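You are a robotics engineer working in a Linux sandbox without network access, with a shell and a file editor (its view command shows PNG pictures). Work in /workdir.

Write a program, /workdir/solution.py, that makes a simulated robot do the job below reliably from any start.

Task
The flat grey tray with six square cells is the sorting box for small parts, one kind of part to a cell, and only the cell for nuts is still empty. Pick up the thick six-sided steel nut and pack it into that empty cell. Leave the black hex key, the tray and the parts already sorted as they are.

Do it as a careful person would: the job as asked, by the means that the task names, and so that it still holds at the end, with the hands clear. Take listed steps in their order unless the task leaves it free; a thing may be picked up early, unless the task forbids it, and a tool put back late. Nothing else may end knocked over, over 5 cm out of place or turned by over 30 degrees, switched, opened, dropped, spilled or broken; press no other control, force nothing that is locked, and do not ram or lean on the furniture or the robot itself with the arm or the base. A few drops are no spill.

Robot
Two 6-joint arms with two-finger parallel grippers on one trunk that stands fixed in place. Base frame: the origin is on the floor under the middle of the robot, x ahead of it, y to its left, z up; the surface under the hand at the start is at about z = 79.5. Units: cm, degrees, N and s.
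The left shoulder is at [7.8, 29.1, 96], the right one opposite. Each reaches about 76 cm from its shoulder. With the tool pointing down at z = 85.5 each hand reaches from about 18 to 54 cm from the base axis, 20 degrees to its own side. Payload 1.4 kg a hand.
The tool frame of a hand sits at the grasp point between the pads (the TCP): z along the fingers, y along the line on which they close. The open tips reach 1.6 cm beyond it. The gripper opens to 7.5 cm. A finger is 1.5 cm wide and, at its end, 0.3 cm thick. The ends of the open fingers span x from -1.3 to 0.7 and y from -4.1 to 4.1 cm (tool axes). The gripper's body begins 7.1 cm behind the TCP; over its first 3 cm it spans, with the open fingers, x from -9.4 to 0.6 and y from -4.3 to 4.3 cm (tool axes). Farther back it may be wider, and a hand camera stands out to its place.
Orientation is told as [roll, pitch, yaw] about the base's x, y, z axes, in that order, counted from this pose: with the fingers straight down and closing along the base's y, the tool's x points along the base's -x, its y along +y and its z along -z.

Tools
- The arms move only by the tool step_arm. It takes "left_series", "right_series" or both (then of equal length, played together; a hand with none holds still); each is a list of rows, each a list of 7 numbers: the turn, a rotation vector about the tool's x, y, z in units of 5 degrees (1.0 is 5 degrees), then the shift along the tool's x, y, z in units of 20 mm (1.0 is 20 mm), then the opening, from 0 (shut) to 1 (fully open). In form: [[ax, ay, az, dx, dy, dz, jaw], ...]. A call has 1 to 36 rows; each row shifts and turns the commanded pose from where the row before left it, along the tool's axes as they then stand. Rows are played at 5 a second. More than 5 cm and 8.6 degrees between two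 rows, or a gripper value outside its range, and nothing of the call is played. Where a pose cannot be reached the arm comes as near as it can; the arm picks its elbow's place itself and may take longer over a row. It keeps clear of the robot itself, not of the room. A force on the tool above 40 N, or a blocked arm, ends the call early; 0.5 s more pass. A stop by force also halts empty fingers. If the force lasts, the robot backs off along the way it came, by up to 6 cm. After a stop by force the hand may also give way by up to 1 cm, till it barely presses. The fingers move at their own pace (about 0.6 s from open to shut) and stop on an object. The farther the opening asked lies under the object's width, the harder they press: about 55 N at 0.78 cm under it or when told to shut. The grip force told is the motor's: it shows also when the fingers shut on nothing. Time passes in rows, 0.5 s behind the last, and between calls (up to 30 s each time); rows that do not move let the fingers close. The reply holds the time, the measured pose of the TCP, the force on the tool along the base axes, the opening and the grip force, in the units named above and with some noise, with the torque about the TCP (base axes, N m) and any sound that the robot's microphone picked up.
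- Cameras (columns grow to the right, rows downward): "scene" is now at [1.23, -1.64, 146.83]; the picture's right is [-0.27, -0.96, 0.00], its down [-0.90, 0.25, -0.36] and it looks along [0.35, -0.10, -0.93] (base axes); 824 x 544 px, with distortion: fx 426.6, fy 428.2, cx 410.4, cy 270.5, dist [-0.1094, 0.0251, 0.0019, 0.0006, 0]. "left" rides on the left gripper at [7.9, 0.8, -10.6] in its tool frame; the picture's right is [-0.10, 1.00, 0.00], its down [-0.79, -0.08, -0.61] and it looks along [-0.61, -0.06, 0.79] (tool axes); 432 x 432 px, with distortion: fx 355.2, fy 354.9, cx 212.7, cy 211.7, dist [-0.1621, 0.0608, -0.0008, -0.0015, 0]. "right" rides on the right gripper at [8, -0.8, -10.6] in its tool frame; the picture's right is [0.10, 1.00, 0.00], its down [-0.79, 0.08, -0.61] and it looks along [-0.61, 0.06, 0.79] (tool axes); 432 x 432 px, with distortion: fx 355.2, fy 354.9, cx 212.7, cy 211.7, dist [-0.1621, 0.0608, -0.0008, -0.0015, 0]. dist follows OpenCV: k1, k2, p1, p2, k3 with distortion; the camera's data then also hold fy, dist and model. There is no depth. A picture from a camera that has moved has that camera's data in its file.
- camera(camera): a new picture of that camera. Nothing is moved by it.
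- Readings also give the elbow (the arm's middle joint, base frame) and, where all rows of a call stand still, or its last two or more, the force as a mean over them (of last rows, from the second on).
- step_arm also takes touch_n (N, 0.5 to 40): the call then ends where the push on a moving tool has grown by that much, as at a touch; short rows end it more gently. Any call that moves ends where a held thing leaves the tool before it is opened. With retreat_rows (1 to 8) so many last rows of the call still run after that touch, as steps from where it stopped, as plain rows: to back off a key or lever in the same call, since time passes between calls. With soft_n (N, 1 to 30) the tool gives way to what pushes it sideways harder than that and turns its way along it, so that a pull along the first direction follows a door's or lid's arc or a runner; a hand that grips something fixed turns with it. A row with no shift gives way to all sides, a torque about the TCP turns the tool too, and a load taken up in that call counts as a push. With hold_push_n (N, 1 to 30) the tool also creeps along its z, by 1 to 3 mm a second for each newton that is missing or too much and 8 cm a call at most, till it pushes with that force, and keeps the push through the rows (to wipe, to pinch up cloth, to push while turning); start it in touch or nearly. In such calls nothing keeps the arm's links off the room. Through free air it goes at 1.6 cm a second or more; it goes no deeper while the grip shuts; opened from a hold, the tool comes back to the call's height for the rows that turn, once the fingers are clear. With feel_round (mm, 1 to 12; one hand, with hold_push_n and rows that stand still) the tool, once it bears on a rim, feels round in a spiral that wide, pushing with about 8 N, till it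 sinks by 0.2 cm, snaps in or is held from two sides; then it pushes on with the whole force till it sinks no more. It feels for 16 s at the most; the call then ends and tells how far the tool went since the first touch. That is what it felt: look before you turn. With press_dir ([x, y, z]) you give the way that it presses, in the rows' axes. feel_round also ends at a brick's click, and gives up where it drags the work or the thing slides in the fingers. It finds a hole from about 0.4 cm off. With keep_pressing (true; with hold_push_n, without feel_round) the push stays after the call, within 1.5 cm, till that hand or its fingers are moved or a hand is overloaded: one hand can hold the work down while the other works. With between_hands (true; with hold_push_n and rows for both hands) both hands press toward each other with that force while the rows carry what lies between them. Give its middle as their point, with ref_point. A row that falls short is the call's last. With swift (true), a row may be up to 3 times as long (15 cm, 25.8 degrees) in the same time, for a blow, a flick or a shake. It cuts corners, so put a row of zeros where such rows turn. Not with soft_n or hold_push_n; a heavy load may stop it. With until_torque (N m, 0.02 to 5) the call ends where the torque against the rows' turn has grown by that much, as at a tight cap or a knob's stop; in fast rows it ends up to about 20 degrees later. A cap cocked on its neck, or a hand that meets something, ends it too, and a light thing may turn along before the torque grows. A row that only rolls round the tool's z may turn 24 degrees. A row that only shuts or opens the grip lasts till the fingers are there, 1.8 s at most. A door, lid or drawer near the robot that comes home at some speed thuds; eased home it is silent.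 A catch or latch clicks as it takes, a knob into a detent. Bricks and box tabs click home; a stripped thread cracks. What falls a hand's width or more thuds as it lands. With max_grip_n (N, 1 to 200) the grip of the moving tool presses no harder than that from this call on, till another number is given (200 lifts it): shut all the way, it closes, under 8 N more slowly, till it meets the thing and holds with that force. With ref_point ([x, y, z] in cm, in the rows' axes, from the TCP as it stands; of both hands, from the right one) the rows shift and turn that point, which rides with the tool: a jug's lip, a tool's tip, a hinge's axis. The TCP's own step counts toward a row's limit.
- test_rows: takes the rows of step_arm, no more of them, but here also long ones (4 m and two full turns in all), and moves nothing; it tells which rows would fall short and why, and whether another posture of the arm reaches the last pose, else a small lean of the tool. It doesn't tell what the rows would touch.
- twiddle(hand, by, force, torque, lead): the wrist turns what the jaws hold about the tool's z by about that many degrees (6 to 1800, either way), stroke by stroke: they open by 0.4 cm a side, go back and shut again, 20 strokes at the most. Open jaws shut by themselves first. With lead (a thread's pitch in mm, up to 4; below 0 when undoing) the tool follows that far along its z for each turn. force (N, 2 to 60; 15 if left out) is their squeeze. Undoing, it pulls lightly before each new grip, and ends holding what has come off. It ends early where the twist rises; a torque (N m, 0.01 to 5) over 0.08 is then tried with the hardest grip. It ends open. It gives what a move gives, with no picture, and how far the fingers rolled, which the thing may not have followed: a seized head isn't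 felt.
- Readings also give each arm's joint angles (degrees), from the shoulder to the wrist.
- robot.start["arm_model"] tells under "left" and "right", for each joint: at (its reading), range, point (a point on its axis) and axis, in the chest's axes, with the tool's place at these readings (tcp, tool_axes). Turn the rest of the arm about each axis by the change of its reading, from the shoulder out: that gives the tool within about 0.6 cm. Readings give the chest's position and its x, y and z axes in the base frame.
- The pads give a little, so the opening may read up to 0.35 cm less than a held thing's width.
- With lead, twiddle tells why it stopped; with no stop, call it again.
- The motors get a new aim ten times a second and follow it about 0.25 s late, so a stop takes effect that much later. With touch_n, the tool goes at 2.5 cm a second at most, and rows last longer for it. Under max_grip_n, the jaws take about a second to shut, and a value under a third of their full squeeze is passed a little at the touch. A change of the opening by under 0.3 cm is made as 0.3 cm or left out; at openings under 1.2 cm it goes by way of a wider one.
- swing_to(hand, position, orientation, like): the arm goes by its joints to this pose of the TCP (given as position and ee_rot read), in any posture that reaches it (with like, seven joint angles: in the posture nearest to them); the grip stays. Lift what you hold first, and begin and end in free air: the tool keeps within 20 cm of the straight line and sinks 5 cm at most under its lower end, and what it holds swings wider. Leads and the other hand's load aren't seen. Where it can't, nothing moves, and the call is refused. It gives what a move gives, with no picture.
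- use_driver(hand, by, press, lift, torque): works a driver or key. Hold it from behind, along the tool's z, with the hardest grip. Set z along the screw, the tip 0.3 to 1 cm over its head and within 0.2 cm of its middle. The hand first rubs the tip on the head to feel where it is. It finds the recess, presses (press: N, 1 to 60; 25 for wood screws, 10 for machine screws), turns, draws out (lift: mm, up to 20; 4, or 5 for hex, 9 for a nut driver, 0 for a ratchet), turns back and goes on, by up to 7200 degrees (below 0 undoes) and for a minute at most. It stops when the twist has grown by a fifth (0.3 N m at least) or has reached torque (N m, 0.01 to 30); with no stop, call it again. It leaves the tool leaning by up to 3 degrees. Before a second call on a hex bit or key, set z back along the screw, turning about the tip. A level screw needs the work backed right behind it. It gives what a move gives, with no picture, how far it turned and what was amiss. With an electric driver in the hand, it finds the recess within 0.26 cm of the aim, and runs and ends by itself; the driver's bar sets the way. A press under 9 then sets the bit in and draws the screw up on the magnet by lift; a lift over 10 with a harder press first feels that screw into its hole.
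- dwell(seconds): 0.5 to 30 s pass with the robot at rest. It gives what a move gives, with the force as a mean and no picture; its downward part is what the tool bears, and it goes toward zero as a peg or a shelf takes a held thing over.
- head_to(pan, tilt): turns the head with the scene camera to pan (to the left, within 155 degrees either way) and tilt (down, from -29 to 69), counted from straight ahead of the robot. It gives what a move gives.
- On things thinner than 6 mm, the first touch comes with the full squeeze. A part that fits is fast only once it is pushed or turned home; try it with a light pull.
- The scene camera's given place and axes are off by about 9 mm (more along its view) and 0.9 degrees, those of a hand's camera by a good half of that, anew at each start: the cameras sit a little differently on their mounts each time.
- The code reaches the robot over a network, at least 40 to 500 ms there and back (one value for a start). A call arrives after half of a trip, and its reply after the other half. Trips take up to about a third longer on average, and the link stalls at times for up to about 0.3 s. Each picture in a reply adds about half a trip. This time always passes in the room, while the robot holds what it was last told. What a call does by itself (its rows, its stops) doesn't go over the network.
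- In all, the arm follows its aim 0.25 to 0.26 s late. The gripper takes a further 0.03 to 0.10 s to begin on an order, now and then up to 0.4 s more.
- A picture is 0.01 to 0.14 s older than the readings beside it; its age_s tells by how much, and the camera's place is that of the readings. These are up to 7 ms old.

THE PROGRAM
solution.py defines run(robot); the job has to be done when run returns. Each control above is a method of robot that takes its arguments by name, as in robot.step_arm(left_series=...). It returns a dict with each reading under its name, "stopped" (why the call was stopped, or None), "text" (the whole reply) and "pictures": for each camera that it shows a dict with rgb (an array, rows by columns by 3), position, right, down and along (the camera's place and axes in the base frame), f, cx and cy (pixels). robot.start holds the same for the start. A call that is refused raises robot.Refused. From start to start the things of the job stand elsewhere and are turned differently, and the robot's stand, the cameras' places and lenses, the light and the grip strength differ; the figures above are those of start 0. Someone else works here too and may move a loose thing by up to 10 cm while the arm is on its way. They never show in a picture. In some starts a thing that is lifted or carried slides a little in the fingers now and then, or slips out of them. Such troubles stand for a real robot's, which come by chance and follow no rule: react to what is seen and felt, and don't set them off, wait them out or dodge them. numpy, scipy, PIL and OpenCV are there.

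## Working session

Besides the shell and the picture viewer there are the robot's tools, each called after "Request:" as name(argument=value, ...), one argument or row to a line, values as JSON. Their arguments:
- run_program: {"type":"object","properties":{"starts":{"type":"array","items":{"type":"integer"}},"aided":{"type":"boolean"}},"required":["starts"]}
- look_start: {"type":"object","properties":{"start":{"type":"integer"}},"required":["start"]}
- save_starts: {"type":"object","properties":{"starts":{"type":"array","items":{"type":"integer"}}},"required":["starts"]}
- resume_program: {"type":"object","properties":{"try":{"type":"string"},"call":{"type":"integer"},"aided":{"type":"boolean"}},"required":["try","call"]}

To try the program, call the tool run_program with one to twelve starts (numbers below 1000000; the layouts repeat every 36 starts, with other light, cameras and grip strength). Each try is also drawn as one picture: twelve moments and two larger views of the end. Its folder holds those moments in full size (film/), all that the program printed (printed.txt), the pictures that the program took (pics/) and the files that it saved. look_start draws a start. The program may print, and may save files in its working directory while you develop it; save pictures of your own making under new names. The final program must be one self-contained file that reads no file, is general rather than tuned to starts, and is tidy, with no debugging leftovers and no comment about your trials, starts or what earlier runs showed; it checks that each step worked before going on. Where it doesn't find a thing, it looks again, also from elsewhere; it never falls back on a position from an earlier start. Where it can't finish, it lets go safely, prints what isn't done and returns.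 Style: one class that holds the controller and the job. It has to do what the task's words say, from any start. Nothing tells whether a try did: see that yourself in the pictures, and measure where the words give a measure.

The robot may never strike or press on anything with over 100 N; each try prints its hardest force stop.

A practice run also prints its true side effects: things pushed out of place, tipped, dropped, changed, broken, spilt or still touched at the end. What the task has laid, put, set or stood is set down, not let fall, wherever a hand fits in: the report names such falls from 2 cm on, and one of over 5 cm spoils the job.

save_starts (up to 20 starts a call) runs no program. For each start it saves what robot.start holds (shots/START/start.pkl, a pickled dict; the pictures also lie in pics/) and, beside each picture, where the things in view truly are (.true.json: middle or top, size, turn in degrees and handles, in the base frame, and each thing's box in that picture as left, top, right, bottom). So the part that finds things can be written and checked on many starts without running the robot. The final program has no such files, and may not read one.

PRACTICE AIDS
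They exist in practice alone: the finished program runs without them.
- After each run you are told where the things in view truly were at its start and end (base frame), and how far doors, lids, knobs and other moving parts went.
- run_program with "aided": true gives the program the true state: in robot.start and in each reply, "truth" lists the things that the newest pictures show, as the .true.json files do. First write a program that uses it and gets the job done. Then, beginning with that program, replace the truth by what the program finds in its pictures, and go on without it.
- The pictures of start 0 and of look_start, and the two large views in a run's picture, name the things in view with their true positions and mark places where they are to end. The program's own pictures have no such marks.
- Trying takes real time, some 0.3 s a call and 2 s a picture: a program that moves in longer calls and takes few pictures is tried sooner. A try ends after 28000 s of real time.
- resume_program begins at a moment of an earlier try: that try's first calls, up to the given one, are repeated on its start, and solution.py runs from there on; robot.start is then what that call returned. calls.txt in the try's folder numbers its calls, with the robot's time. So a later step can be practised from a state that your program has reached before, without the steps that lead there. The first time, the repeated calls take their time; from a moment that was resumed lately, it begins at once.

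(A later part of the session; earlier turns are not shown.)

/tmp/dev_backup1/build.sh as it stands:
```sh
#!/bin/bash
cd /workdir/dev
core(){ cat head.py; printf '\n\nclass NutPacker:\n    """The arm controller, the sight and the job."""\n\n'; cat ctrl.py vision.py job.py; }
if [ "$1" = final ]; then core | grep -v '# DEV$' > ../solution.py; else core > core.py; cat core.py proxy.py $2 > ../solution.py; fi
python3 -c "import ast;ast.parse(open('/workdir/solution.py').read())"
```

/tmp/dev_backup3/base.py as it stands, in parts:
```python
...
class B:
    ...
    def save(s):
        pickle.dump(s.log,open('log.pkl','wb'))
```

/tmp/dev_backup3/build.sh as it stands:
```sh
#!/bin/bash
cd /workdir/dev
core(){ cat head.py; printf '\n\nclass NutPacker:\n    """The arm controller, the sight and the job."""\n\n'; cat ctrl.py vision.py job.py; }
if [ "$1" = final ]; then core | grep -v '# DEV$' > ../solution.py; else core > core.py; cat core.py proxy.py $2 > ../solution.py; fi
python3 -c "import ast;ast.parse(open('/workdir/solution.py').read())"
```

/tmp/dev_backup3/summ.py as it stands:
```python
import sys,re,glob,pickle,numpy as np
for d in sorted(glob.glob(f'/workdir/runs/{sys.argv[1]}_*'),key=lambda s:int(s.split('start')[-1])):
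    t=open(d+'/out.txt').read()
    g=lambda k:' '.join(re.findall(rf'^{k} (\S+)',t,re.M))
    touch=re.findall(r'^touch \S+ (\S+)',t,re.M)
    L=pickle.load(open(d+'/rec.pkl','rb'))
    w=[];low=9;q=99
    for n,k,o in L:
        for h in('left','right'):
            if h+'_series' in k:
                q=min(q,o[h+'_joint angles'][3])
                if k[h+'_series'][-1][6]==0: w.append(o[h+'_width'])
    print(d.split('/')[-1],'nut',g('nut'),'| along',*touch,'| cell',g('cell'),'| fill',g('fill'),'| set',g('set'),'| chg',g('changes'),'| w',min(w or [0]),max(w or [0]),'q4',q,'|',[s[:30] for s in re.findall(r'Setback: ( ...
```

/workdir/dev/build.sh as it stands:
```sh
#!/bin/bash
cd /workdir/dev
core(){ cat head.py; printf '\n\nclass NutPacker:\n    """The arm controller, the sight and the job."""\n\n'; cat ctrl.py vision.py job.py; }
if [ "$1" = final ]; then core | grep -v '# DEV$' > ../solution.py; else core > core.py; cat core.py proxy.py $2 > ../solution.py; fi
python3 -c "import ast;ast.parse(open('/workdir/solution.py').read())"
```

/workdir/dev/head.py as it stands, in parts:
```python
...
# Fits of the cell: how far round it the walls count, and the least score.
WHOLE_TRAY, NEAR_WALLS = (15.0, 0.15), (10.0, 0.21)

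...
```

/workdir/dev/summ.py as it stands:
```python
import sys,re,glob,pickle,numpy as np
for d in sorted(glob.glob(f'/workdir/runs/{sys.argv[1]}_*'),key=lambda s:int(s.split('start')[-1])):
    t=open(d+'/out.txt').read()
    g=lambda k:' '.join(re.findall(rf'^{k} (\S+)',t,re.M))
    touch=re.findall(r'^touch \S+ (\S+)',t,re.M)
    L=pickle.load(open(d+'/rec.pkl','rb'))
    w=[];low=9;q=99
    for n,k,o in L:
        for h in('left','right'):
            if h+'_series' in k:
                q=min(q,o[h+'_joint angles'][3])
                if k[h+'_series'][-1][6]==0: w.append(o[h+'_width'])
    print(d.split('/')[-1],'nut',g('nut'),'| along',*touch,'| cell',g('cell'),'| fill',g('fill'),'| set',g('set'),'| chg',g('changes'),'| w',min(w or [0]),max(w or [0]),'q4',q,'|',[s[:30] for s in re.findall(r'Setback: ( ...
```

```bash
cd /workdir/runs; cat 020_start119/out.txt 020_start115/out.txt 020_start118/out.txt | cut -c1-130; python3 - <<'E'
from PIL import Image, ImageDraw
import glob
fs=sorted(glob.glob('020_start119/pics/*_right.png'))[1:7]+sorted(f for f in glob.glob('020_start118/pics/*.png') if 'scene' not in f and '/000' not in f)[-2:]
W=432
im=Image.new('RGB',(W*4,W*2))
for i,n in enumerate(fs):
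    a=Image.open(n).convert('RGB'); ImageDraw.Draw(a).text((4,4),n,fill=(255,255,0)); im.paste(a,((i%4)*W,(i//4)*W))
im.save('/tmp/m.png')
E
```

```text
spots [(0.54, array([51.95, -3.3 ])), (0.28, array([ 40.1, -10.8])), (0.1, array([ 47.6, -28.2]))]
survey [51.95 -3.3 ] (array([63.4, -5.6]), -0.5) [-4.75  0.  ]
fetch {'left': 34, 'right': 27} {'left': 35, 'right': 26} right right
nut 0.58 [52.92 -2.58] 19 False
nut 0.48 [52.83 -2.61] -37 False
nut 0.61 [52.19 -2.89] 23 False
touch 80.15 -0.87 -0.14
nut 0.59 [52.4  -2.82] -29 False
touch 80.1 0.35 0.03
nut 0.58 [52.2  -2.91] -37 False
touch 80.18 -0.44 -0.09
nut 0.61 [52.22 -3.01] 20 False
touch 80.17 -0.19 -0.12
cell 0.32 [60.74 -5.22 80.95] from [58.65 -5.56]
cell 0.4 [60.98 -5.23 80.79] from [60.74 -5.22]
fill 0.05
set 0.2 [60.42 -5.51 81.53]
spots [(0.27, array([ 40.1, -10.8])), (0.08, array([ 47.6, -28.2]))]
changes 0.27 [59.8  -5.57]
survey [59.8  -5.57] (array([63.4, -5.6]), -0.5) [-4.75  0.  ]
Done: the nut lies in the tray's empty cell.
spots [(0.59, array([45.5,  3. ])), (0.27, array([ 46.4 , -15.75])), (0.16, array([ 72.2 , -33.45]))]
survey [45.5  3. ] (array([ 70. , -11.4]), 0.5) [-4.75  0.  ]
fetch {'left': 18, 'right': 23} {'left': 57, 'right': 33} right right
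nut 0.57 [45.16  3.97] -32 False
nut 0.40 [44.95  3.86] -33 False
nut 0.50 [44.47  3.57] -33 False
touch 80.01 -0.55 -0.1
nut 0.51 [44.44  3.51] -32 False
touch 80.04 -0.47 -0.1
nut 0.51 [44.52  3.57] 29 False
touch 80.02 -0.1 -0.06
cell 0.24 [ 65.9  -11.95  81.4 ] from [ 65.25 -11.44]
cell 0.31 [ 66.71 -11.95  80.91] from [ 65.9  -11.95]
fill 0.06
set 0.4 [ 65.32 -12.34  81.88]
spots [(0.23, array([ 46.25, -15.9 ])), (0.16, array([ 72.2 , -33.45])), (0.12, array([ 56.9 , -29.85]))]
changes 0.35 [ 65.8  -11.89]
survey [ 65.8  -11.89] (array([ 70. , -11.4]), 0.5) [-4.75  0.  ]
Done: the nut lies in the tray's empty cell.
spots [(0.67, array([40.4 , -0.75])), (0.19, array([ 35.75, -16.2 ])), (0.13, array([71.6 , 31.35]))]
survey [40.4  -0.75] (array([58.8,  1.6]), 0.5) [-4.75  0.  ]
fetch {'left': 18, 'right': 18} {'left': 21, 'right': 25} left left
nut 0.51 [40.22 -1.26] -22 False
nut 0.49 [40.33 -1.3 ] -20 False
nut 0.33 [40.32 -1.19] -23 False
touch 79.72 -0.18 0.15
cell 0.21 [55.35  1.34 80.04] from [54.05  1.56]
cell 0.24 [55.63  1.13 79.61] from [55.35  1.34]
fill 0.09
set 0.6 [55.3   1.26 80.72]
spots [(0.25, array([ 35.75, -16.2 ])), (0.24, array([ 48.05, -15.3 ])), (0.12, array([71.6 , 31.35]))]
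changes 0.28 [54.75  1.71]
survey [54.75  1.71] (array([58.8,  1.6]), 0.5) [-4.75  0.  ]
Done: the nut lies in the tray's empty cell.
```

View /tmp/m.png

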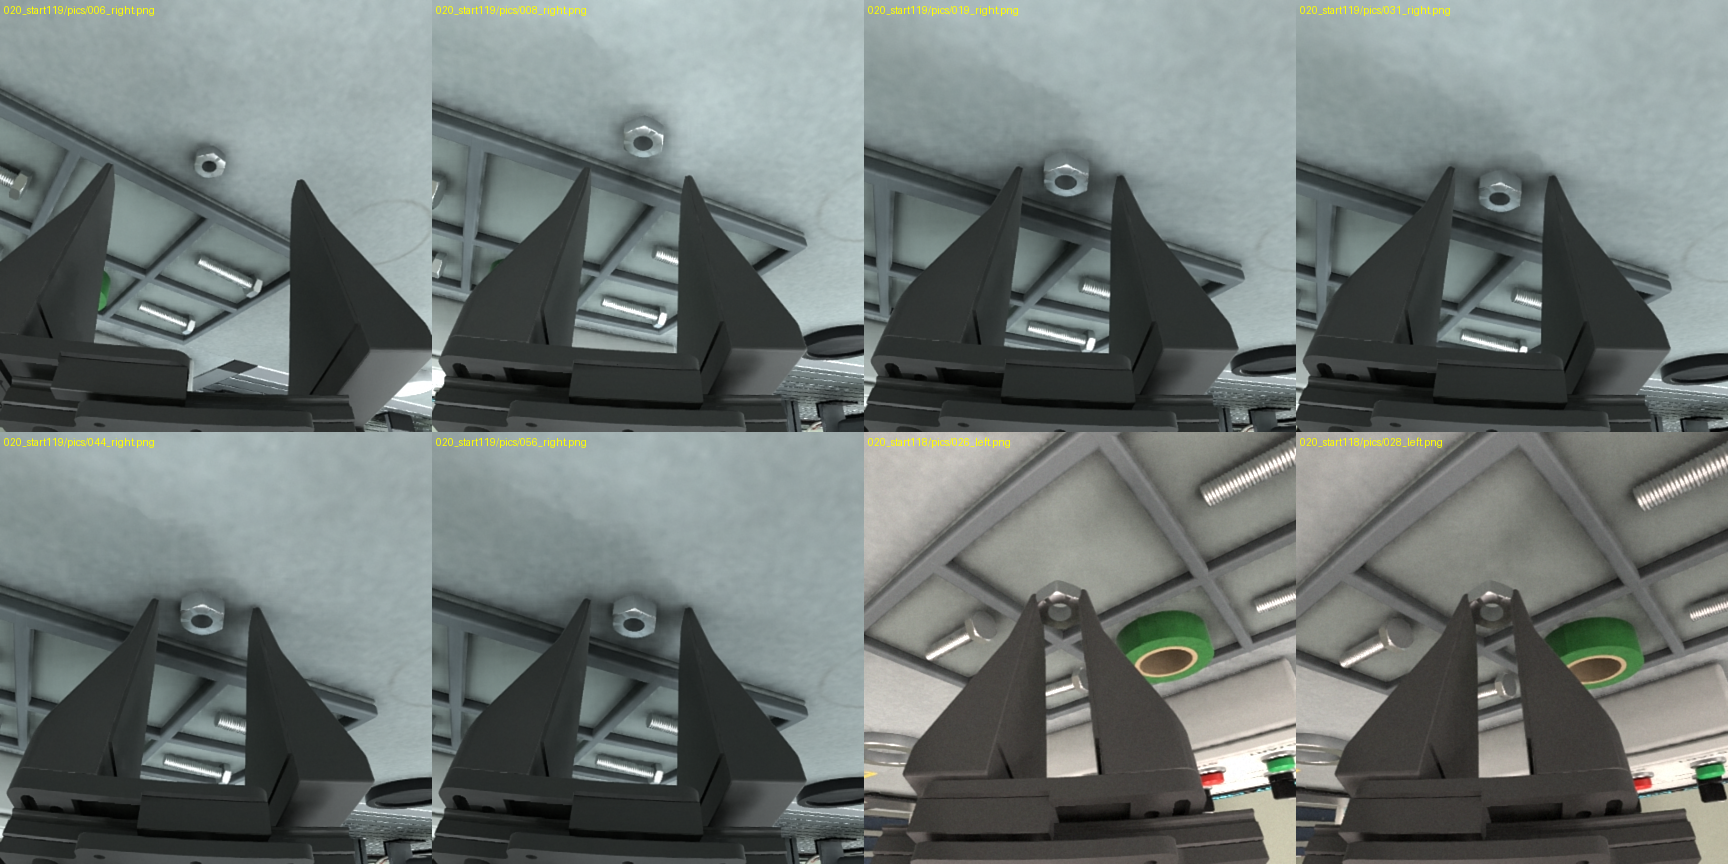

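```bash
cd /workdir/dev; sed -i 's/(15.0, 0.15), (10.0, 0.21)/(15.0, 0.12), (10.0, 0.17)/' head.py; ./build.sh dev; grep -n WHOLE_TRAY ../solution.py
```

```text
43:WHOLE_TRAY, NEAR_WALLS = (15.0, 0.12), (10.0, 0.17)
657:            extent, least_score = NEAR_WALLS if look else WHOLE_TRAY
```

Request:
run_program(
  starts=[126,127,128,129,130,131,132,133,134,135,136,137],
)

```text
start 126: the program ran to its end; ended at 72 s after 42 calls; force stops 0; side effects: none; picture: runs/021_start126/film.png
truly, at the start (base frame, cm): nut middle [39.9, -4.5, 79.9], turned -149.0 degrees; middle front tray well top [60.3, -11.3, 79.8], turned -90.0 degrees; hex key middle [57.5, -30.8, 79.9], turned 177.0 degrees; bolt middle [60.2, -20.5, 80.8], turned -90.0 degrees; bolt middle [60.3, -1.9, 80.8], turned -90.0 degrees; six-well puck tray middle [65.0, -11.3, 80.1], turned -90.0 degrees
truly, at the end (base frame, cm): nut middle [60.8, -11.2, 80.3], turned -158.0 degrees; middle front tray well top [60.3, -11.2, 79.8], turned -90.0 degrees; hex key middle [57.5, -30.8, 79.9], turned 177.0 degrees
truly, parts that move: jog button slides from 0 (shut) to 4 (open) mm: -0 at the start, -0 to -0 on the way, -0 at the end; reset button slides from 0 (shut) to 4 (open) mm: -0 at the start, -0 to -0 on the way, -0 at the end; read button slides from 0 (shut) to 4 (open) mm: -0 at the start, -0 to -0 on the way, -0 at the end; stop button slides from 0 (shut) to 4 (open) mm: -0 at the start, -0 to -0 on the way, -0 at the end; start button slides from 0 (shut) to 4 (open) mm: -0 at the start, -0 to -0 on the way, -0 at the end; zero button slides from 0 (shut) to 4 (open) mm: -0 at the start, -0 to -0 on the way, -0 at the end

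start 127: the program ran to its end; ended at 53 s after 38 calls; force stops 0; side effects: none; picture: runs/021_start127/film.png
truly, at the start (base frame, cm): nut middle [45.1, 18.2, 79.9], turned 108.0 degrees; middle front tray well top [61.2, 5.0, 79.8], turned -90.0 degrees; hex key middle [45.4, 2.3, 79.9], turned -9.0 degrees; bolt middle [61.2, 14.4, 80.8], turned -90.0 degrees; bolt middle [61.1, -4.2, 80.8], turned -90.0 degrees; six-well puck tray middle [65.9, 5.0, 80.1], turned -90.0 degrees; bolt middle [70.7, 14.2, 80.8], turned -90.0 degrees
truly, at the end (base frame, cm): nut middle [60.7, 5.2, 80.3], turned 92.0 degrees; middle front tray well top [61.2, 5.0, 79.8], turned -90.0 degrees; hex key middle [45.4, 2.3, 79.9], turned -9.0 degrees
truly, parts that move: start button slides from 0 (shut) to 4 (open) mm: -0 at the start, -0 to -0 on the way, -0 at the end; stop button slides from 0 (shut) to 4 (open) mm: -0 at the start, -0 to -0 on the way, -0 at the end; reset button slides from 0 (shut) to 4 (open) mm: -0 at the start, -0 to -0 on the way, -0 at the end; jog button slides from 0 (shut) to 4 (open) mm: -0 at the start, -0 to -0 on the way, -0 at the end; read button slides from 0 (shut) to 4 (open) mm: -0 at the start, -0 to -0 on the way, -0 at the end

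start 128: the program ran to its end; ended at 79 s after 57 calls; force stops 0; side effects: none; picture: runs/021_start128/film.png
truly, at the start (base frame, cm): nut middle [43.2, 11.5, 79.9], turned -73.0 degrees; middle front tray well top [56.2, -5.0, 79.8], turned -90.0 degrees; hex key middle [45.7, -22.6, 79.9], turned -76.0 degrees; bolt middle [56.2, 4.4, 80.8], turned -90.0 degrees; bolt middle [56.1, -14.2, 80.8], turned -90.0 degrees; six-well puck tray middle [60.9, -5.0, 80.1], turned -90.0 degrees; bolt middle [65.7, 4.2, 80.8], turned -90.0 degrees; insulating tape middle [65.7, -5.0, 80.8], turned -90.0 degrees; bolt middle [65.7, -14.2, 80.8], turned -90.0 degrees
truly, at the end (base frame, cm): nut middle [56.2, -4.7, 80.3], turned -91.0 degrees; middle front tray well top [56.2, -4.9, 79.8], turned -90.0 degrees; hex key middle [45.7, -22.6, 79.9], turned -76.0 degrees
truly, parts that move: reset button slides from 0 (shut) to 4 (open) mm: -0 at the start, -0 to -0 on the way, -0 at the end; stop button slides from 0 (shut) to 4 (open) mm: -0 at the start, -0 to -0 on the way, -0 at the end; jog button slides from 0 (shut) to 4 (open) mm: -0 at the start, -0 to -0 on the way, -0 at the end; start button slides from 0 (shut) to 4 (open) mm: -0 at the start, -0 to -0 on the way, -0 at the end; read button slides from 0 (shut) to 4 (open) mm: -0 at the start, -0 to -0 on the way, -0 at the end

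start 129: the program ran to its end; ended at 74 s after 46 calls; force stops 0; side effects: none; picture: runs/021_start129/film.png
truly, at the start (base frame, cm): nut middle [41.8, 4.3, 79.9], turned -166.0 degrees; middle front tray well top [50.4, 0.0, 79.8], turned -90.0 degrees; hex key middle [39.5, -22.2, 79.9], turned -15.0 degrees; bolt middle [50.4, 9.4, 80.8], turned -90.0 degrees; bolt middle [50.3, -9.2, 80.8], turned -90.0 degrees; six-well puck tray middle [55.1, 0.0, 80.1], turned -90.0 degrees; bolt middle [59.9, 9.2, 80.8], turned -90.0 degrees; insulating tape middle [59.9, 0.0, 80.8], turned -90.0 degrees; bolt middle [59.9, -9.2, 80.8], turned -90.0 degrees; puck carrier middle [64.5, 29.0, 80.1], turned -90.0 degrees
truly, at the end (base frame, cm): nut middle [50.0, 0.1, 80.3], turned -154.0 degrees; middle front tray well top [50.4, -0.1, 79.8], turned -90.0 degrees; hex key middle [39.5, -22.2, 79.9], turned -15.0 degrees; bolt middle [50.4, 9.4, 80.8], turned -90.0 degrees; bolt middle [50.3, -9.3, 80.8], turned -90.0 degrees
truly, parts that move: stop button slides from 0 (shut) to 4 (open) mm: -0 at the start, -0 to -0 on the way, -0 at the end; start button slides from 0 (shut) to 4 (open) mm: -0 at the start, -0 to -0 on the way, -0 at the end; reset button slides from 0 (shut) to 4 (open) mm: -0 at the start, -0 to -0 on the way, -0 at the end; jog button slides from 0 (shut) to 4 (open) mm: -0 at the start, -0 to -0 on the way, -0 at the end; read button slides from 0 (shut) to 4 (open) mm: -0 at the start, -0 to -0 on the way, -0 at the end

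start 130: the program ran to its end; ended at 71 s after 46 calls; force stops 0; side effects: none; picture: runs/021_start130/film.png
truly, at the start (base frame, cm): nut middle [42.6, 9.3, 79.9], turned -166.0 degrees; middle front tray well top [57.6, 5.0, 79.8], turned -90.0 degrees; hex key middle [46.3, -12.9, 79.9], turned -97.0 degrees; bolt middle [57.6, 14.4, 80.8], turned -90.0 degrees; bolt middle [57.5, -4.2, 80.8], turned -90.0 degrees; six-well puck tray middle [62.3, 5.0, 80.1], turned -90.0 degrees; bolt middle [67.1, 14.2, 80.8], turned -90.0 degrees; insulating tape middle [67.1, 5.0, 80.8], turned -90.0 degrees
truly, at the end (base frame, cm): nut middle [57.3, 5.2, 80.3], turned -148.0 degrees; middle front tray well top [57.6, 4.9, 79.8], turned -90.0 degrees; hex key middle [46.3, -12.9, 79.9], turned -97.0 degrees
truly, parts that move: reset button slides from 0 (shut) to 4 (open) mm: -0 at the start, -0 to -0 on the way, -0 at the end; stop button slides from 0 (shut) to 4 (open) mm: -0 at the start, -0 to -0 on the way, -0 at the end; jog button slides from 0 (shut) to 4 (open) mm: -0 at the start, -0 to -0 on the way, -0 at the end; start button slides from 0 (shut) to 4 (open) mm: -0 at the start, -0 to -0 on the way, -0 at the end; read button slides from 0 (shut) to 4 (open) mm: -0 at the start, -0 to -0 on the way, -0 at the end

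start 131: the program ran to its end; ended at 65 s after 46 calls; force stops 0; side effects: none; picture: runs/021_start131/film.png
truly, at the start (base frame, cm): nut middle [42.8, -0.9, 79.9], turned -9.0 degrees; middle front tray well top [55.7, 0.0, 79.8], turned -90.0 degrees; hex key middle [41.8, -11.9, 79.9], turned -125.0 degrees; bolt middle [55.6, -9.2, 80.8], turned -90.0 degrees; bolt middle [55.7, 9.4, 80.8], turned -90.0 degrees; six-well puck tray middle [60.4, 0.0, 80.1], turned -90.0 degrees; bolt middle [65.2, -9.2, 80.8], turned -90.0 degrees; insulating tape middle [65.2, 0.0, 80.8], turned -90.0 degrees; bolt middle [65.2, 9.2, 80.8], turned -90.0 degrees
truly, at the end (base frame, cm): nut middle [55.6, 0.2, 80.3], turned 28.0 degrees; middle front tray well top [55.7, 0.0, 79.8], turned -90.0 degrees; hex key middle [41.8, -11.9, 79.9], turned -125.0 degrees
truly, parts that move: stop button slides from 0 (shut) to 4 (open) mm: -0 at the start, -0 to -0 on the way, -0 at the end; reset button slides from 0 (shut) to 4 (open) mm: -0 at the start, -0 to -0 on the way, -0 at the end; start button slides from 0 (shut) to 4 (open) mm: -0 at the start, -0 to -0 on the way, -0 at the end; jog button slides from 0 (shut) to 4 (open) mm: -0 at the start, -0 to -0 on the way, -0 at the end; read button slides from 0 (shut) to 4 (open) mm: -0 at the start, -0 to -0 on the way, -0 at the end

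start 132: the program ran to its end; ended at 63 s after 45 calls; force stops 0; side effects: none; picture: runs/021_start132/film.png
truly, at the start (base frame, cm): nut middle [35.9, 6.9, 79.9], turned -75.0 degrees; middle front tray well top [49.5, 0.0, 79.8], turned -90.0 degrees; hex key middle [35.0, -19.6, 79.9], turned -80.0 degrees; bolt middle [49.4, -9.2, 80.8], turned -90.0 degrees; bolt middle [49.5, 9.4, 80.8], turned -90.0 degrees; six-well puck tray middle [54.2, 0.0, 80.1], turned -90.0 degrees; bolt middle [59.0, -9.2, 80.8], turned -90.0 degrees; insulating tape middle [59.0, 0.0, 80.8], turned -90.0 degrees; bolt middle [59.0, 9.2, 80.8], turned -90.0 degrees; puck carrier middle [64.5, 29.0, 80.1], turned -90.0 degrees; ring gauge middle [65.5, -32.0, 80.2], turned -90.0 degrees
truly, at the end (base frame, cm): nut middle [49.4, 0.2, 80.3], turned -98.0 degrees; middle front tray well top [49.5, 0.0, 79.8], turned -90.0 degrees; hex key middle [35.0, -19.6, 79.9], turned -80.0 degrees; bolt middle [49.5, 9.4, 80.8], turned -90.0 degrees; bolt middle [49.4, -9.2, 80.8], turned -90.0 degrees
truly, parts that move: stop button slides from 0 (shut) to 4 (open) mm: -0 at the start, -0 to -0 on the way, -0 at the end; reset button slides from 0 (shut) to 4 (open) mm: -0 at the start, -0 to -0 on the way, -0 at the end; start button slides from 0 (shut) to 4 (open) mm: -0 at the start, -0 to -0 on the way, -0 at the end; jog button slides from 0 (shut) to 4 (open) mm: -0 at the start, -0 to -0 on the way, -0 at the end; read button slides from 0 (shut) to 4 (open) mm: -0 at the start, -0 to -0 on the way, -0 at the end

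start 133: the program ran to its end; ended at 51 s after 37 calls; force stops 0; side effects: none; picture: runs/021_start133/film.png
truly, at the start (base frame, cm): nut middle [55.8, 19.4, 79.9], turned 179.0 degrees; middle front tray well top [65.3, 4.8, 79.8], turned -90.0 degrees; hex key middle [55.6, -14.1, 79.9], turned -97.0 degrees; bolt middle [65.3, 14.2, 80.8], turned -90.0 degrees; bolt middle [65.2, -4.4, 80.8], turned -90.0 degrees
truly, at the end (base frame, cm): nut middle [65.3, 5.3, 80.3], turned 159.0 degrees; middle front tray well top [65.3, 4.8, 79.8], turned -90.0 degrees; hex key middle [55.6, -14.1, 79.9], turned -97.0 degrees
truly, parts that move: start button slides from 0 (shut) to 4 (open) mm: -0 at the start, -0 to -0 on the way, -0 at the end; stop button slides from 0 (shut) to 4 (open) mm: -0 at the start, -0 to -0 on the way, -0 at the end; reset button slides from 0 (shut) to 4 (open) mm: -0 at the start, -0 to -0 on the way, -0 at the end; jog button slides from 0 (shut) to 4 (open) mm: -0 at the start, -0 to -0 on the way, -0 at the end; direction switch turns from -30 (shut) to 30 (open) degrees: -30 at the start, -30 to -30 on the way, -30 at the end; read button slides from 0 (shut) to 4 (open) mm: -0 at the start, -0 to -0 on the way, -0 at the end; zero button slides from 0 (shut) to 4 (open) mm: -0 at the start, -0 to -0 on the way, -0 at the end

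start 134: the program ran to its end; ended at 64 s after 46 calls; force stops 0; side effects: none; picture: runs/021_start134/film.png
truly, at the start (base frame, cm): nut middle [46.6, 15.4, 79.9], turned -39.0 degrees; middle front tray well top [60.4, 0.0, 79.8], turned -90.0 degrees; hex key middle [49.0, -8.3, 79.9], turned 119.0 degrees; bolt middle [60.4, 9.4, 80.8], turned -90.0 degrees; bolt middle [60.3, -9.2, 80.8], turned -90.0 degrees; six-well puck tray middle [65.1, 0.0, 80.1], turned -90.0 degrees; bolt middle [69.9, 9.2, 80.8], turned -90.0 degrees
truly, at the end (base frame, cm): nut middle [59.6, 0.7, 80.3], turned -32.0 degrees; middle front tray well top [60.4, 0.0, 79.8], turned -90.0 degrees; hex key middle [49.0, -8.3, 79.9], turned 119.0 degrees
truly, parts that move: start button slides from 0 (shut) to 4 (open) mm: -0 at the start, -0 to -0 on the way, -0 at the end; stop button slides from 0 (shut) to 4 (open) mm: -0 at the start, -0 to -0 on the way, -0 at the end; reset button slides from 0 (shut) to 4 (open) mm: -0 at the start, -0 to -0 on the way, -0 at the end; jog button slides from 0 (shut) to 4 (open) mm: -0 at the start, -0 to -0 on the way, -0 at the end; read button slides from 0 (shut) to 4 (open) mm: -0 at the start, -0 to -0 on the way, -0 at the end

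start 135: the program ran to its end; ended at 68 s after 60 calls; force stops 0; side effects: none; picture: runs/021_start135/film.png
truly, at the start (base frame, cm): nut middle [38.3, 8.9, 79.9], turned 153.0 degrees; middle front tray well top [46.2, 0.0, 79.8], turned -90.0 degrees; hex key middle [34.2, -10.6, 79.9], turned 103.0 degrees; bolt middle [46.2, 9.4, 80.8], turned -90.0 degrees; bolt middle [46.1, -9.2, 80.8], turned -90.0 degrees; six-well puck tray middle [50.9, 0.0, 80.1], turned -90.0 degrees; bolt middle [55.7, 9.2, 80.8], turned -90.0 degrees; bolt middle [55.7, -9.2, 80.8], turned -90.0 degrees; insulating tape middle [55.7, 0.0, 80.8], turned -90.0 degrees; puck carrier middle [64.5, 29.0, 80.1], turned -90.0 degrees
truly, at the end (base frame, cm): nut middle [45.9, -0.2, 80.3], turned 142.0 degrees; middle front tray well top [46.1, -0.1, 79.8], turned -90.0 degrees; hex key middle [34.2, -10.6, 79.9], turned 103.0 degrees; bolt middle [46.0, 9.3, 80.8], turned -90.0 degrees; bolt middle [46.0, -9.3, 80.8], turned -90.0 degrees
truly, parts that move: start button slides from 0 (shut) to 4 (open) mm: -0 at the start, -0 to -0 on the way, -0 at the end; stop button slides from 0 (shut) to 4 (open) mm: -0 at the start, -0 to -0 on the way, -0 at the end; reset button slides from 0 (shut) to 4 (open) mm: -0 at the start, -0 to -0 on the way, -0 at the end; jog button slides from 0 (shut) to 4 (open) mm: -0 at the start, -0 to -0 on the way, -0 at the end; read button slides from 0 (shut) to 4 (open) mm: -0 at the start, -0 to -0 on the way, -0 at the end

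start 136: the program ran to its end; ended at 68 s after 38 calls; force stops 0; side effects: none; picture: runs/021_start136/film.png
truly, at the start (base frame, cm): nut middle [40.5, 13.2, 79.9], turned 94.0 degrees; middle front tray well top [55.1, 0.0, 79.8], turned -90.0 degrees; hex key middle [43.2, 4.0, 79.9], turned 108.0 degrees; bolt middle [55.1, 9.4, 80.8], turned -90.0 degrees; bolt middle [55.0, -9.2, 80.8], turned -90.0 degrees; six-well puck tray middle [59.8, 0.0, 80.1], turned -90.0 degrees; bolt middle [64.6, 9.2, 80.8], turned -90.0 degrees; bolt middle [64.6, -9.2, 80.8], turned -90.0 degrees; insulating tape middle [64.6, 0.0, 80.8], turned -90.0 degrees
truly, at the end (base frame, cm): nut middle [55.3, 0.3, 80.3], turned 94.0 degrees; middle front tray well top [55.2, 0.0, 79.8], turned -90.0 degrees; hex key middle [43.2, 4.0, 79.9], turned 108.0 degrees
truly, parts that move: start button slides from 0 (shut) to 4 (open) mm: -0 at the start, -0 to -0 on the way, -0 at the end; stop button slides from 0 (shut) to 4 (open) mm: -0 at the start, -0 to -0 on the way, -0 at the end; reset button slides from 0 (shut) to 4 (open) mm: -0 at the start, -0 to -0 on the way, -0 at the end; jog button slides from 0 (shut) to 4 (open) mm: -0 at the start, -0 to -0 on the way, -0 at the end; read button slides from 0 (shut) to 4 (open) mm: -0 at the start, -0 to -0 on the way, -0 at the end

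start 137: the program ran to its end; ended at 59 s after 38 calls; force stops 0; side effects: none; picture: runs/021_start137/film.png
truly, at the start (base frame, cm): nut middle [39.2, 12.7, 79.9], turned 89.0 degrees; middle front tray well top [47.4, -5.0, 79.8], turned -90.0 degrees; hex key middle [35.0, -10.0, 79.9], turned -144.0 degrees; bolt middle [47.3, -14.2, 80.8], turned -90.0 degrees; bolt middle [47.4, 4.4, 80.8], turned -90.0 degrees; six-well puck tray middle [52.1, -5.0, 80.1], turned -90.0 degrees; insulating tape middle [56.9, -5.0, 80.8], turned -90.0 degrees; bolt middle [56.9, -14.2, 80.8], turned -90.0 degrees; bolt middle [56.9, 4.2, 80.8], turned -90.0 degrees
truly, at the end (base frame, cm): nut middle [47.4, -4.8, 80.3], turned 77.0 degrees; middle front tray well top [47.4, -5.0, 79.8], turned -90.0 degrees; hex key middle [35.0, -10.0, 79.9], turned -144.0 degrees; bolt middle [47.3, -14.2, 80.8], turned -90.0 degrees; bolt middle [47.4, 4.4, 80.8], turned -90.0 degrees
truly, parts that move: start button slides from 0 (shut) to 4 (open) mm: -0 at the start, -0 to -0 on the way, -0 at the end; stop button slides from 0 (shut) to 4 (open) mm: -0 at the start, -0 to -0 on the way, -0 at the end; reset button slides from 0 (shut) to 4 (open) mm: -0 at the start, -0 to -0 on the way, -0 at the end; jog button slides from 0 (shut) to 4 (open) mm: -0 at the start, -0 to -0 on the way, -0 at the end; read button slides from 0 (shut) to 4 (open) mm: -0 at the start, -0 to -0 on the way, -0 at the end; zero button slides from 0 (shut) to 4 (open) mm: -0 at the start, -0 to -0 on the way, -0 at the end
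```

```bash
cd /workdir/dev; python3 summ.py 021
```

```text
021_start126 nut 0.09 0.64 0.50 0.56 | along -0.18 | cell 0.28 0.35 | fill 0.07 | set 0.58 | chg 0.36 | w 1.52 1.56 q4 40.5 | ['no nut lies where it was expec'] Done: th
021_start127 nut 0.52 0.51 0.39 | along -0.09 | cell 0.26 0.35 | fill 0.12 | set 0.14 | chg 0.29 | w 1.51 1.51 q4 41.4 | [] Done: th
021_start128 nut 0.60 0.54 0.64 0.63 0.67 | along -0.49 -0.58 0.08 | cell 0.3 0.38 | fill 0.05 | set 0.05 | chg 0.33 | w 1.51 1.51 q4 46.3 | [] Done: th
021_start129 nut 0.55 0.10 0.52 0.47 0.33 | along 0.1 | cell 0.23 0.29 | fill 0.13 | set 0.09 | chg 0.25 | w 1.53 1.53 q4 40.7 | ['no nut lies where it was expec'] Done: th
021_start130 nut 0.58 0.15 0.59 0.50 0.47 | along 0.16 | cell 0.3 0.36 | fill 0.09 | set 0.06 | chg 0.26 | w 1.52 1.52 q4 41.6 | ['no nut lies where it was expec'] Done: th
021_start131 nut 0.52 0.10 0.56 0.48 0.60 | along -0.01 | cell 0.28 0.32 | fill 0.1 | set 0.08 | chg 0.27 | w 1.52 1.54 q4 43.0 | ['no nut lies where it was expec'] Done: th
021_start132 nut 0.47 0.15 0.45 0.43 0.27 | along -0.24 | cell 0.23 0.29 | fill 0.12 | set 0.42 | chg 0.24 | w 1.55 1.62 q4 40.5 | ['no nut lies where it was expec'] Done: th
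021_start133 nut 0.52 0.56 0.59 | along -0.11 | cell 0.27 0.36 | fill 0.08 | set 0.55 | chg 0.28 | w 1.5 1.54 q4 41.5 | [] Done: th
021_start134 nut 0.53 0.04 0.52 0.43 0.46 | along 0.0 | cell 0.27 0.3 | fill 0.05 | set 0.02 | chg 0.25 | w 1.51 1.51 q4 41.7 | ['no nut lies where it was expec'] Done: th
021_start135 nut 0.46 0.46 0.25 0.23 0.25 | along -0.89 0.4 -0.06 | cell 0.24 0.35 | fill 0.13 | set -0.03 | chg 0.27 | w 1.52 1.55 q4 41.9 | [] Done: th
021_start136 nut 0.52 0.50 0.30 | along -0.13 | cell 0.24 0.32 | fill 0.11 | set 0.05 | chg 0.23 | w 1.55 1.55 q4 42.3 | [] Done: th
021_start137 nut 0.43 0.43 0.23 | along -0.31 | cell 0.21 0.25 | fill 0.14 | set 0.08 | chg 0.35 | w 1.5 1.54 q4 40.0 | [] Done: th
```

```bash
cd /workdir/dev; ./build.sh final; cd ..; cp solution.py /tmp/final_v2.py; wc -l solution.py; awk 'length>120' solution.py; grep -n "print\|DEV\|open(\|pickle\|truth\|CELL_SCORE\|sure" solution.py; sed -n '1,48p' solution.py; sed -n '/def hover_over_cell/,/def set_down/p' solution.py
```

```text
757 solution.py
4:measures nut and cell against the fingertips that it sees in the same picture, and
79:        """The measured pinch point and tool axes."""
587:        def measure(near, reach, level, least_scores):
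600:        nut, corner, upright, view = measure(spot, 5.0 + 1.25 * retry, ground, NUT_SCORES_AFAR)
608:            nut, corner, upright, view = measure(nut, 2.5, ground, NUT_SCORES_NEAR)
615:            nut, corner, _, _ = measure(nut, 1.8, touch, NUT_SCORES_AT_HAND)
733:                    print(f"Setback: {error}.")
746:                    print("Done: the nut lies in the tray's empty cell.")
752:                print(f"Setback: {trouble}.")
753:        print(f"Not done: the nut is not packed into its cell, as {trouble}.")
"""Pack the loose steel nut into the empty cell of the six-cell sorting tray.

The head camera finds the tray, its empty cell and the nut. The hand camera then
measures nut and cell against the fingertips that it sees in the same picture, and
heights are found by touch. Lengths are in cm, angles in degrees and forces in N, in the base frame.
"""
import cv2
import numpy as np
from scipy import ndimage
from scipy.spatial.transform import Rotation

# The work. Tray coordinates run along its short side, then along its long side.
BENCH_Z = 79.5
NUT_WIDTH, NUT_HEIGHT = 1.6, 0.8
NUT_RADIUS, NUT_BORE, NUT_CHAMFER = 0.96, 0.42, 0.09
TRAY_HALF = (10.0, 14.5)
TRAY_HEIGHT, TRAY_FLOOR, CELL_HALF = 1.07, 0.4, 4.32
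CELLS = np.array([(a, b) for a in (-4.75, 4.75) for b in (-9.3, 0.0, 9.3)])

# The robot. Points are in tool axes, from the TCP.
SIDES = {"left": 1, "right": -1}
TOOL_DOWN = np.diag([-1.0, 1.0, -1.0])
PINCH = np.array([0.1, 0.0, 1.3])       # where the middle of the nut is held
TIP = np.array([0.65, 0.0, 1.6])        # the edge of the fingertips that touches first
WRIST = np.array([-4.36, 0.0, -24.0])
ARM_LENGTH = 50.1                       # shoulder to wrist, with the elbow still well bent
SHOULDER_OFFSET, FULL_OPENING = 2.0, 7.5

# The way of working.
MIN_LEAN, EASY_LEAN, MAX_LEAN = 8, 30, 42
PICK_OPENING, RELEASE_OPENING = 3.8, 2.9
LOOK_HEIGHT, AIM_HEIGHT, CARRY_HEIGHT = 6.0, 2.8, 3.9
HEAD_VIEWS = [(0, 52), (20, 56), (-20, 56), (0, 64)]
TOUCH_FORCE, ATTEMPTS = 20.0, 9

# The least scores at which a fit is believed.
TRAY_SCORE, SPOT_SCORE, SURE_SPOT_SCORE = 0.23, 0.06, 0.31
PACKED_SCORE, STRAY_SCORE = 0.11, 0.13
NUT_SCORES_AFAR, NUT_SCORES_NEAR, NUT_SCORES_AT_HAND = (0.27, 0.19), (0.2, 0.22), (0.14, 0.33)    # lying, upright
FINGER_SCORE = 0.35

# Fits of the cell: how far round it the walls count, and the least score.
WHOLE_TRAY, NEAR_WALLS = (15.0, 0.12), (10.0, 0.17)

# The most that an empty cell's floor may vary in a picture.
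BARE_FROM_HEAD, BARE_FROM_HAND = 0.2, 0.4


    def hover_over_cell(self, hand, lean):
        """Bring the nut over the cell, by the hand camera. Gives the drop point and the floor's
        height, or None if no bare cell shows."""
        self.carry(hand, self.doorstep(), lean)
        cell = expected = self.in_base(self.cell)
        for look in range(6):
            extent, least_score = NEAR_WALLS if look else WHOLE_TRAY
            self.carry(hand, self.drop_point(hand, cell), lean)
            view = self.hand_view(hand)
            score, floor = self.fit_cell(view, self.pose(hand)[0], cell, extent)
            if score < least_score:
                return None
            settled = look and np.linalg.norm(floor[:2] - cell) < 1.0
            cell = floor[:2]
            if not settled:
                continue
            fill = self.floor_fill(view, self.nearer(hand, cell, 0.8), (1.1, 2.2), floor[2], self.bearing(hand, cell))
            if fill < BARE_FROM_HAND:
                return self.drop_point(hand, cell), floor[2]
            # The cells look alike, so this may be a neighbour of the empty one.
            places = [cell + expected - self.in_base(other) for other in CELLS if (other != self.cell).any()]
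            cell = min(places, key=lambda place: np.linalg.norm(place - expected))
            if np.linalg.norm(cell - expected) > 6.5:
                return None
        return None

    def place(self, hand):
        """Set the nut down in its cell. If that does not show, stand aside and look from the head."""
        lean = min(EASY_LEAN, np.degrees(np.arccos(-self.command[hand][1][2, 2])))
        for _ in range(3):
            found = self.hover_over_cell(hand, lean)
            if found:
                self.set_down(hand, *found)
                return
            doorstep = self.doorstep()
            self.carry(hand, doorstep, lean)
            self.carry(hand, np.array([doorstep[0], 30.0 * SIDES[hand]]), lean)
            next(self.head_views(), None)
        raise RuntimeError("the empty cell could not be made out from close by")

    def set_down(self, hand, place, ground):
```

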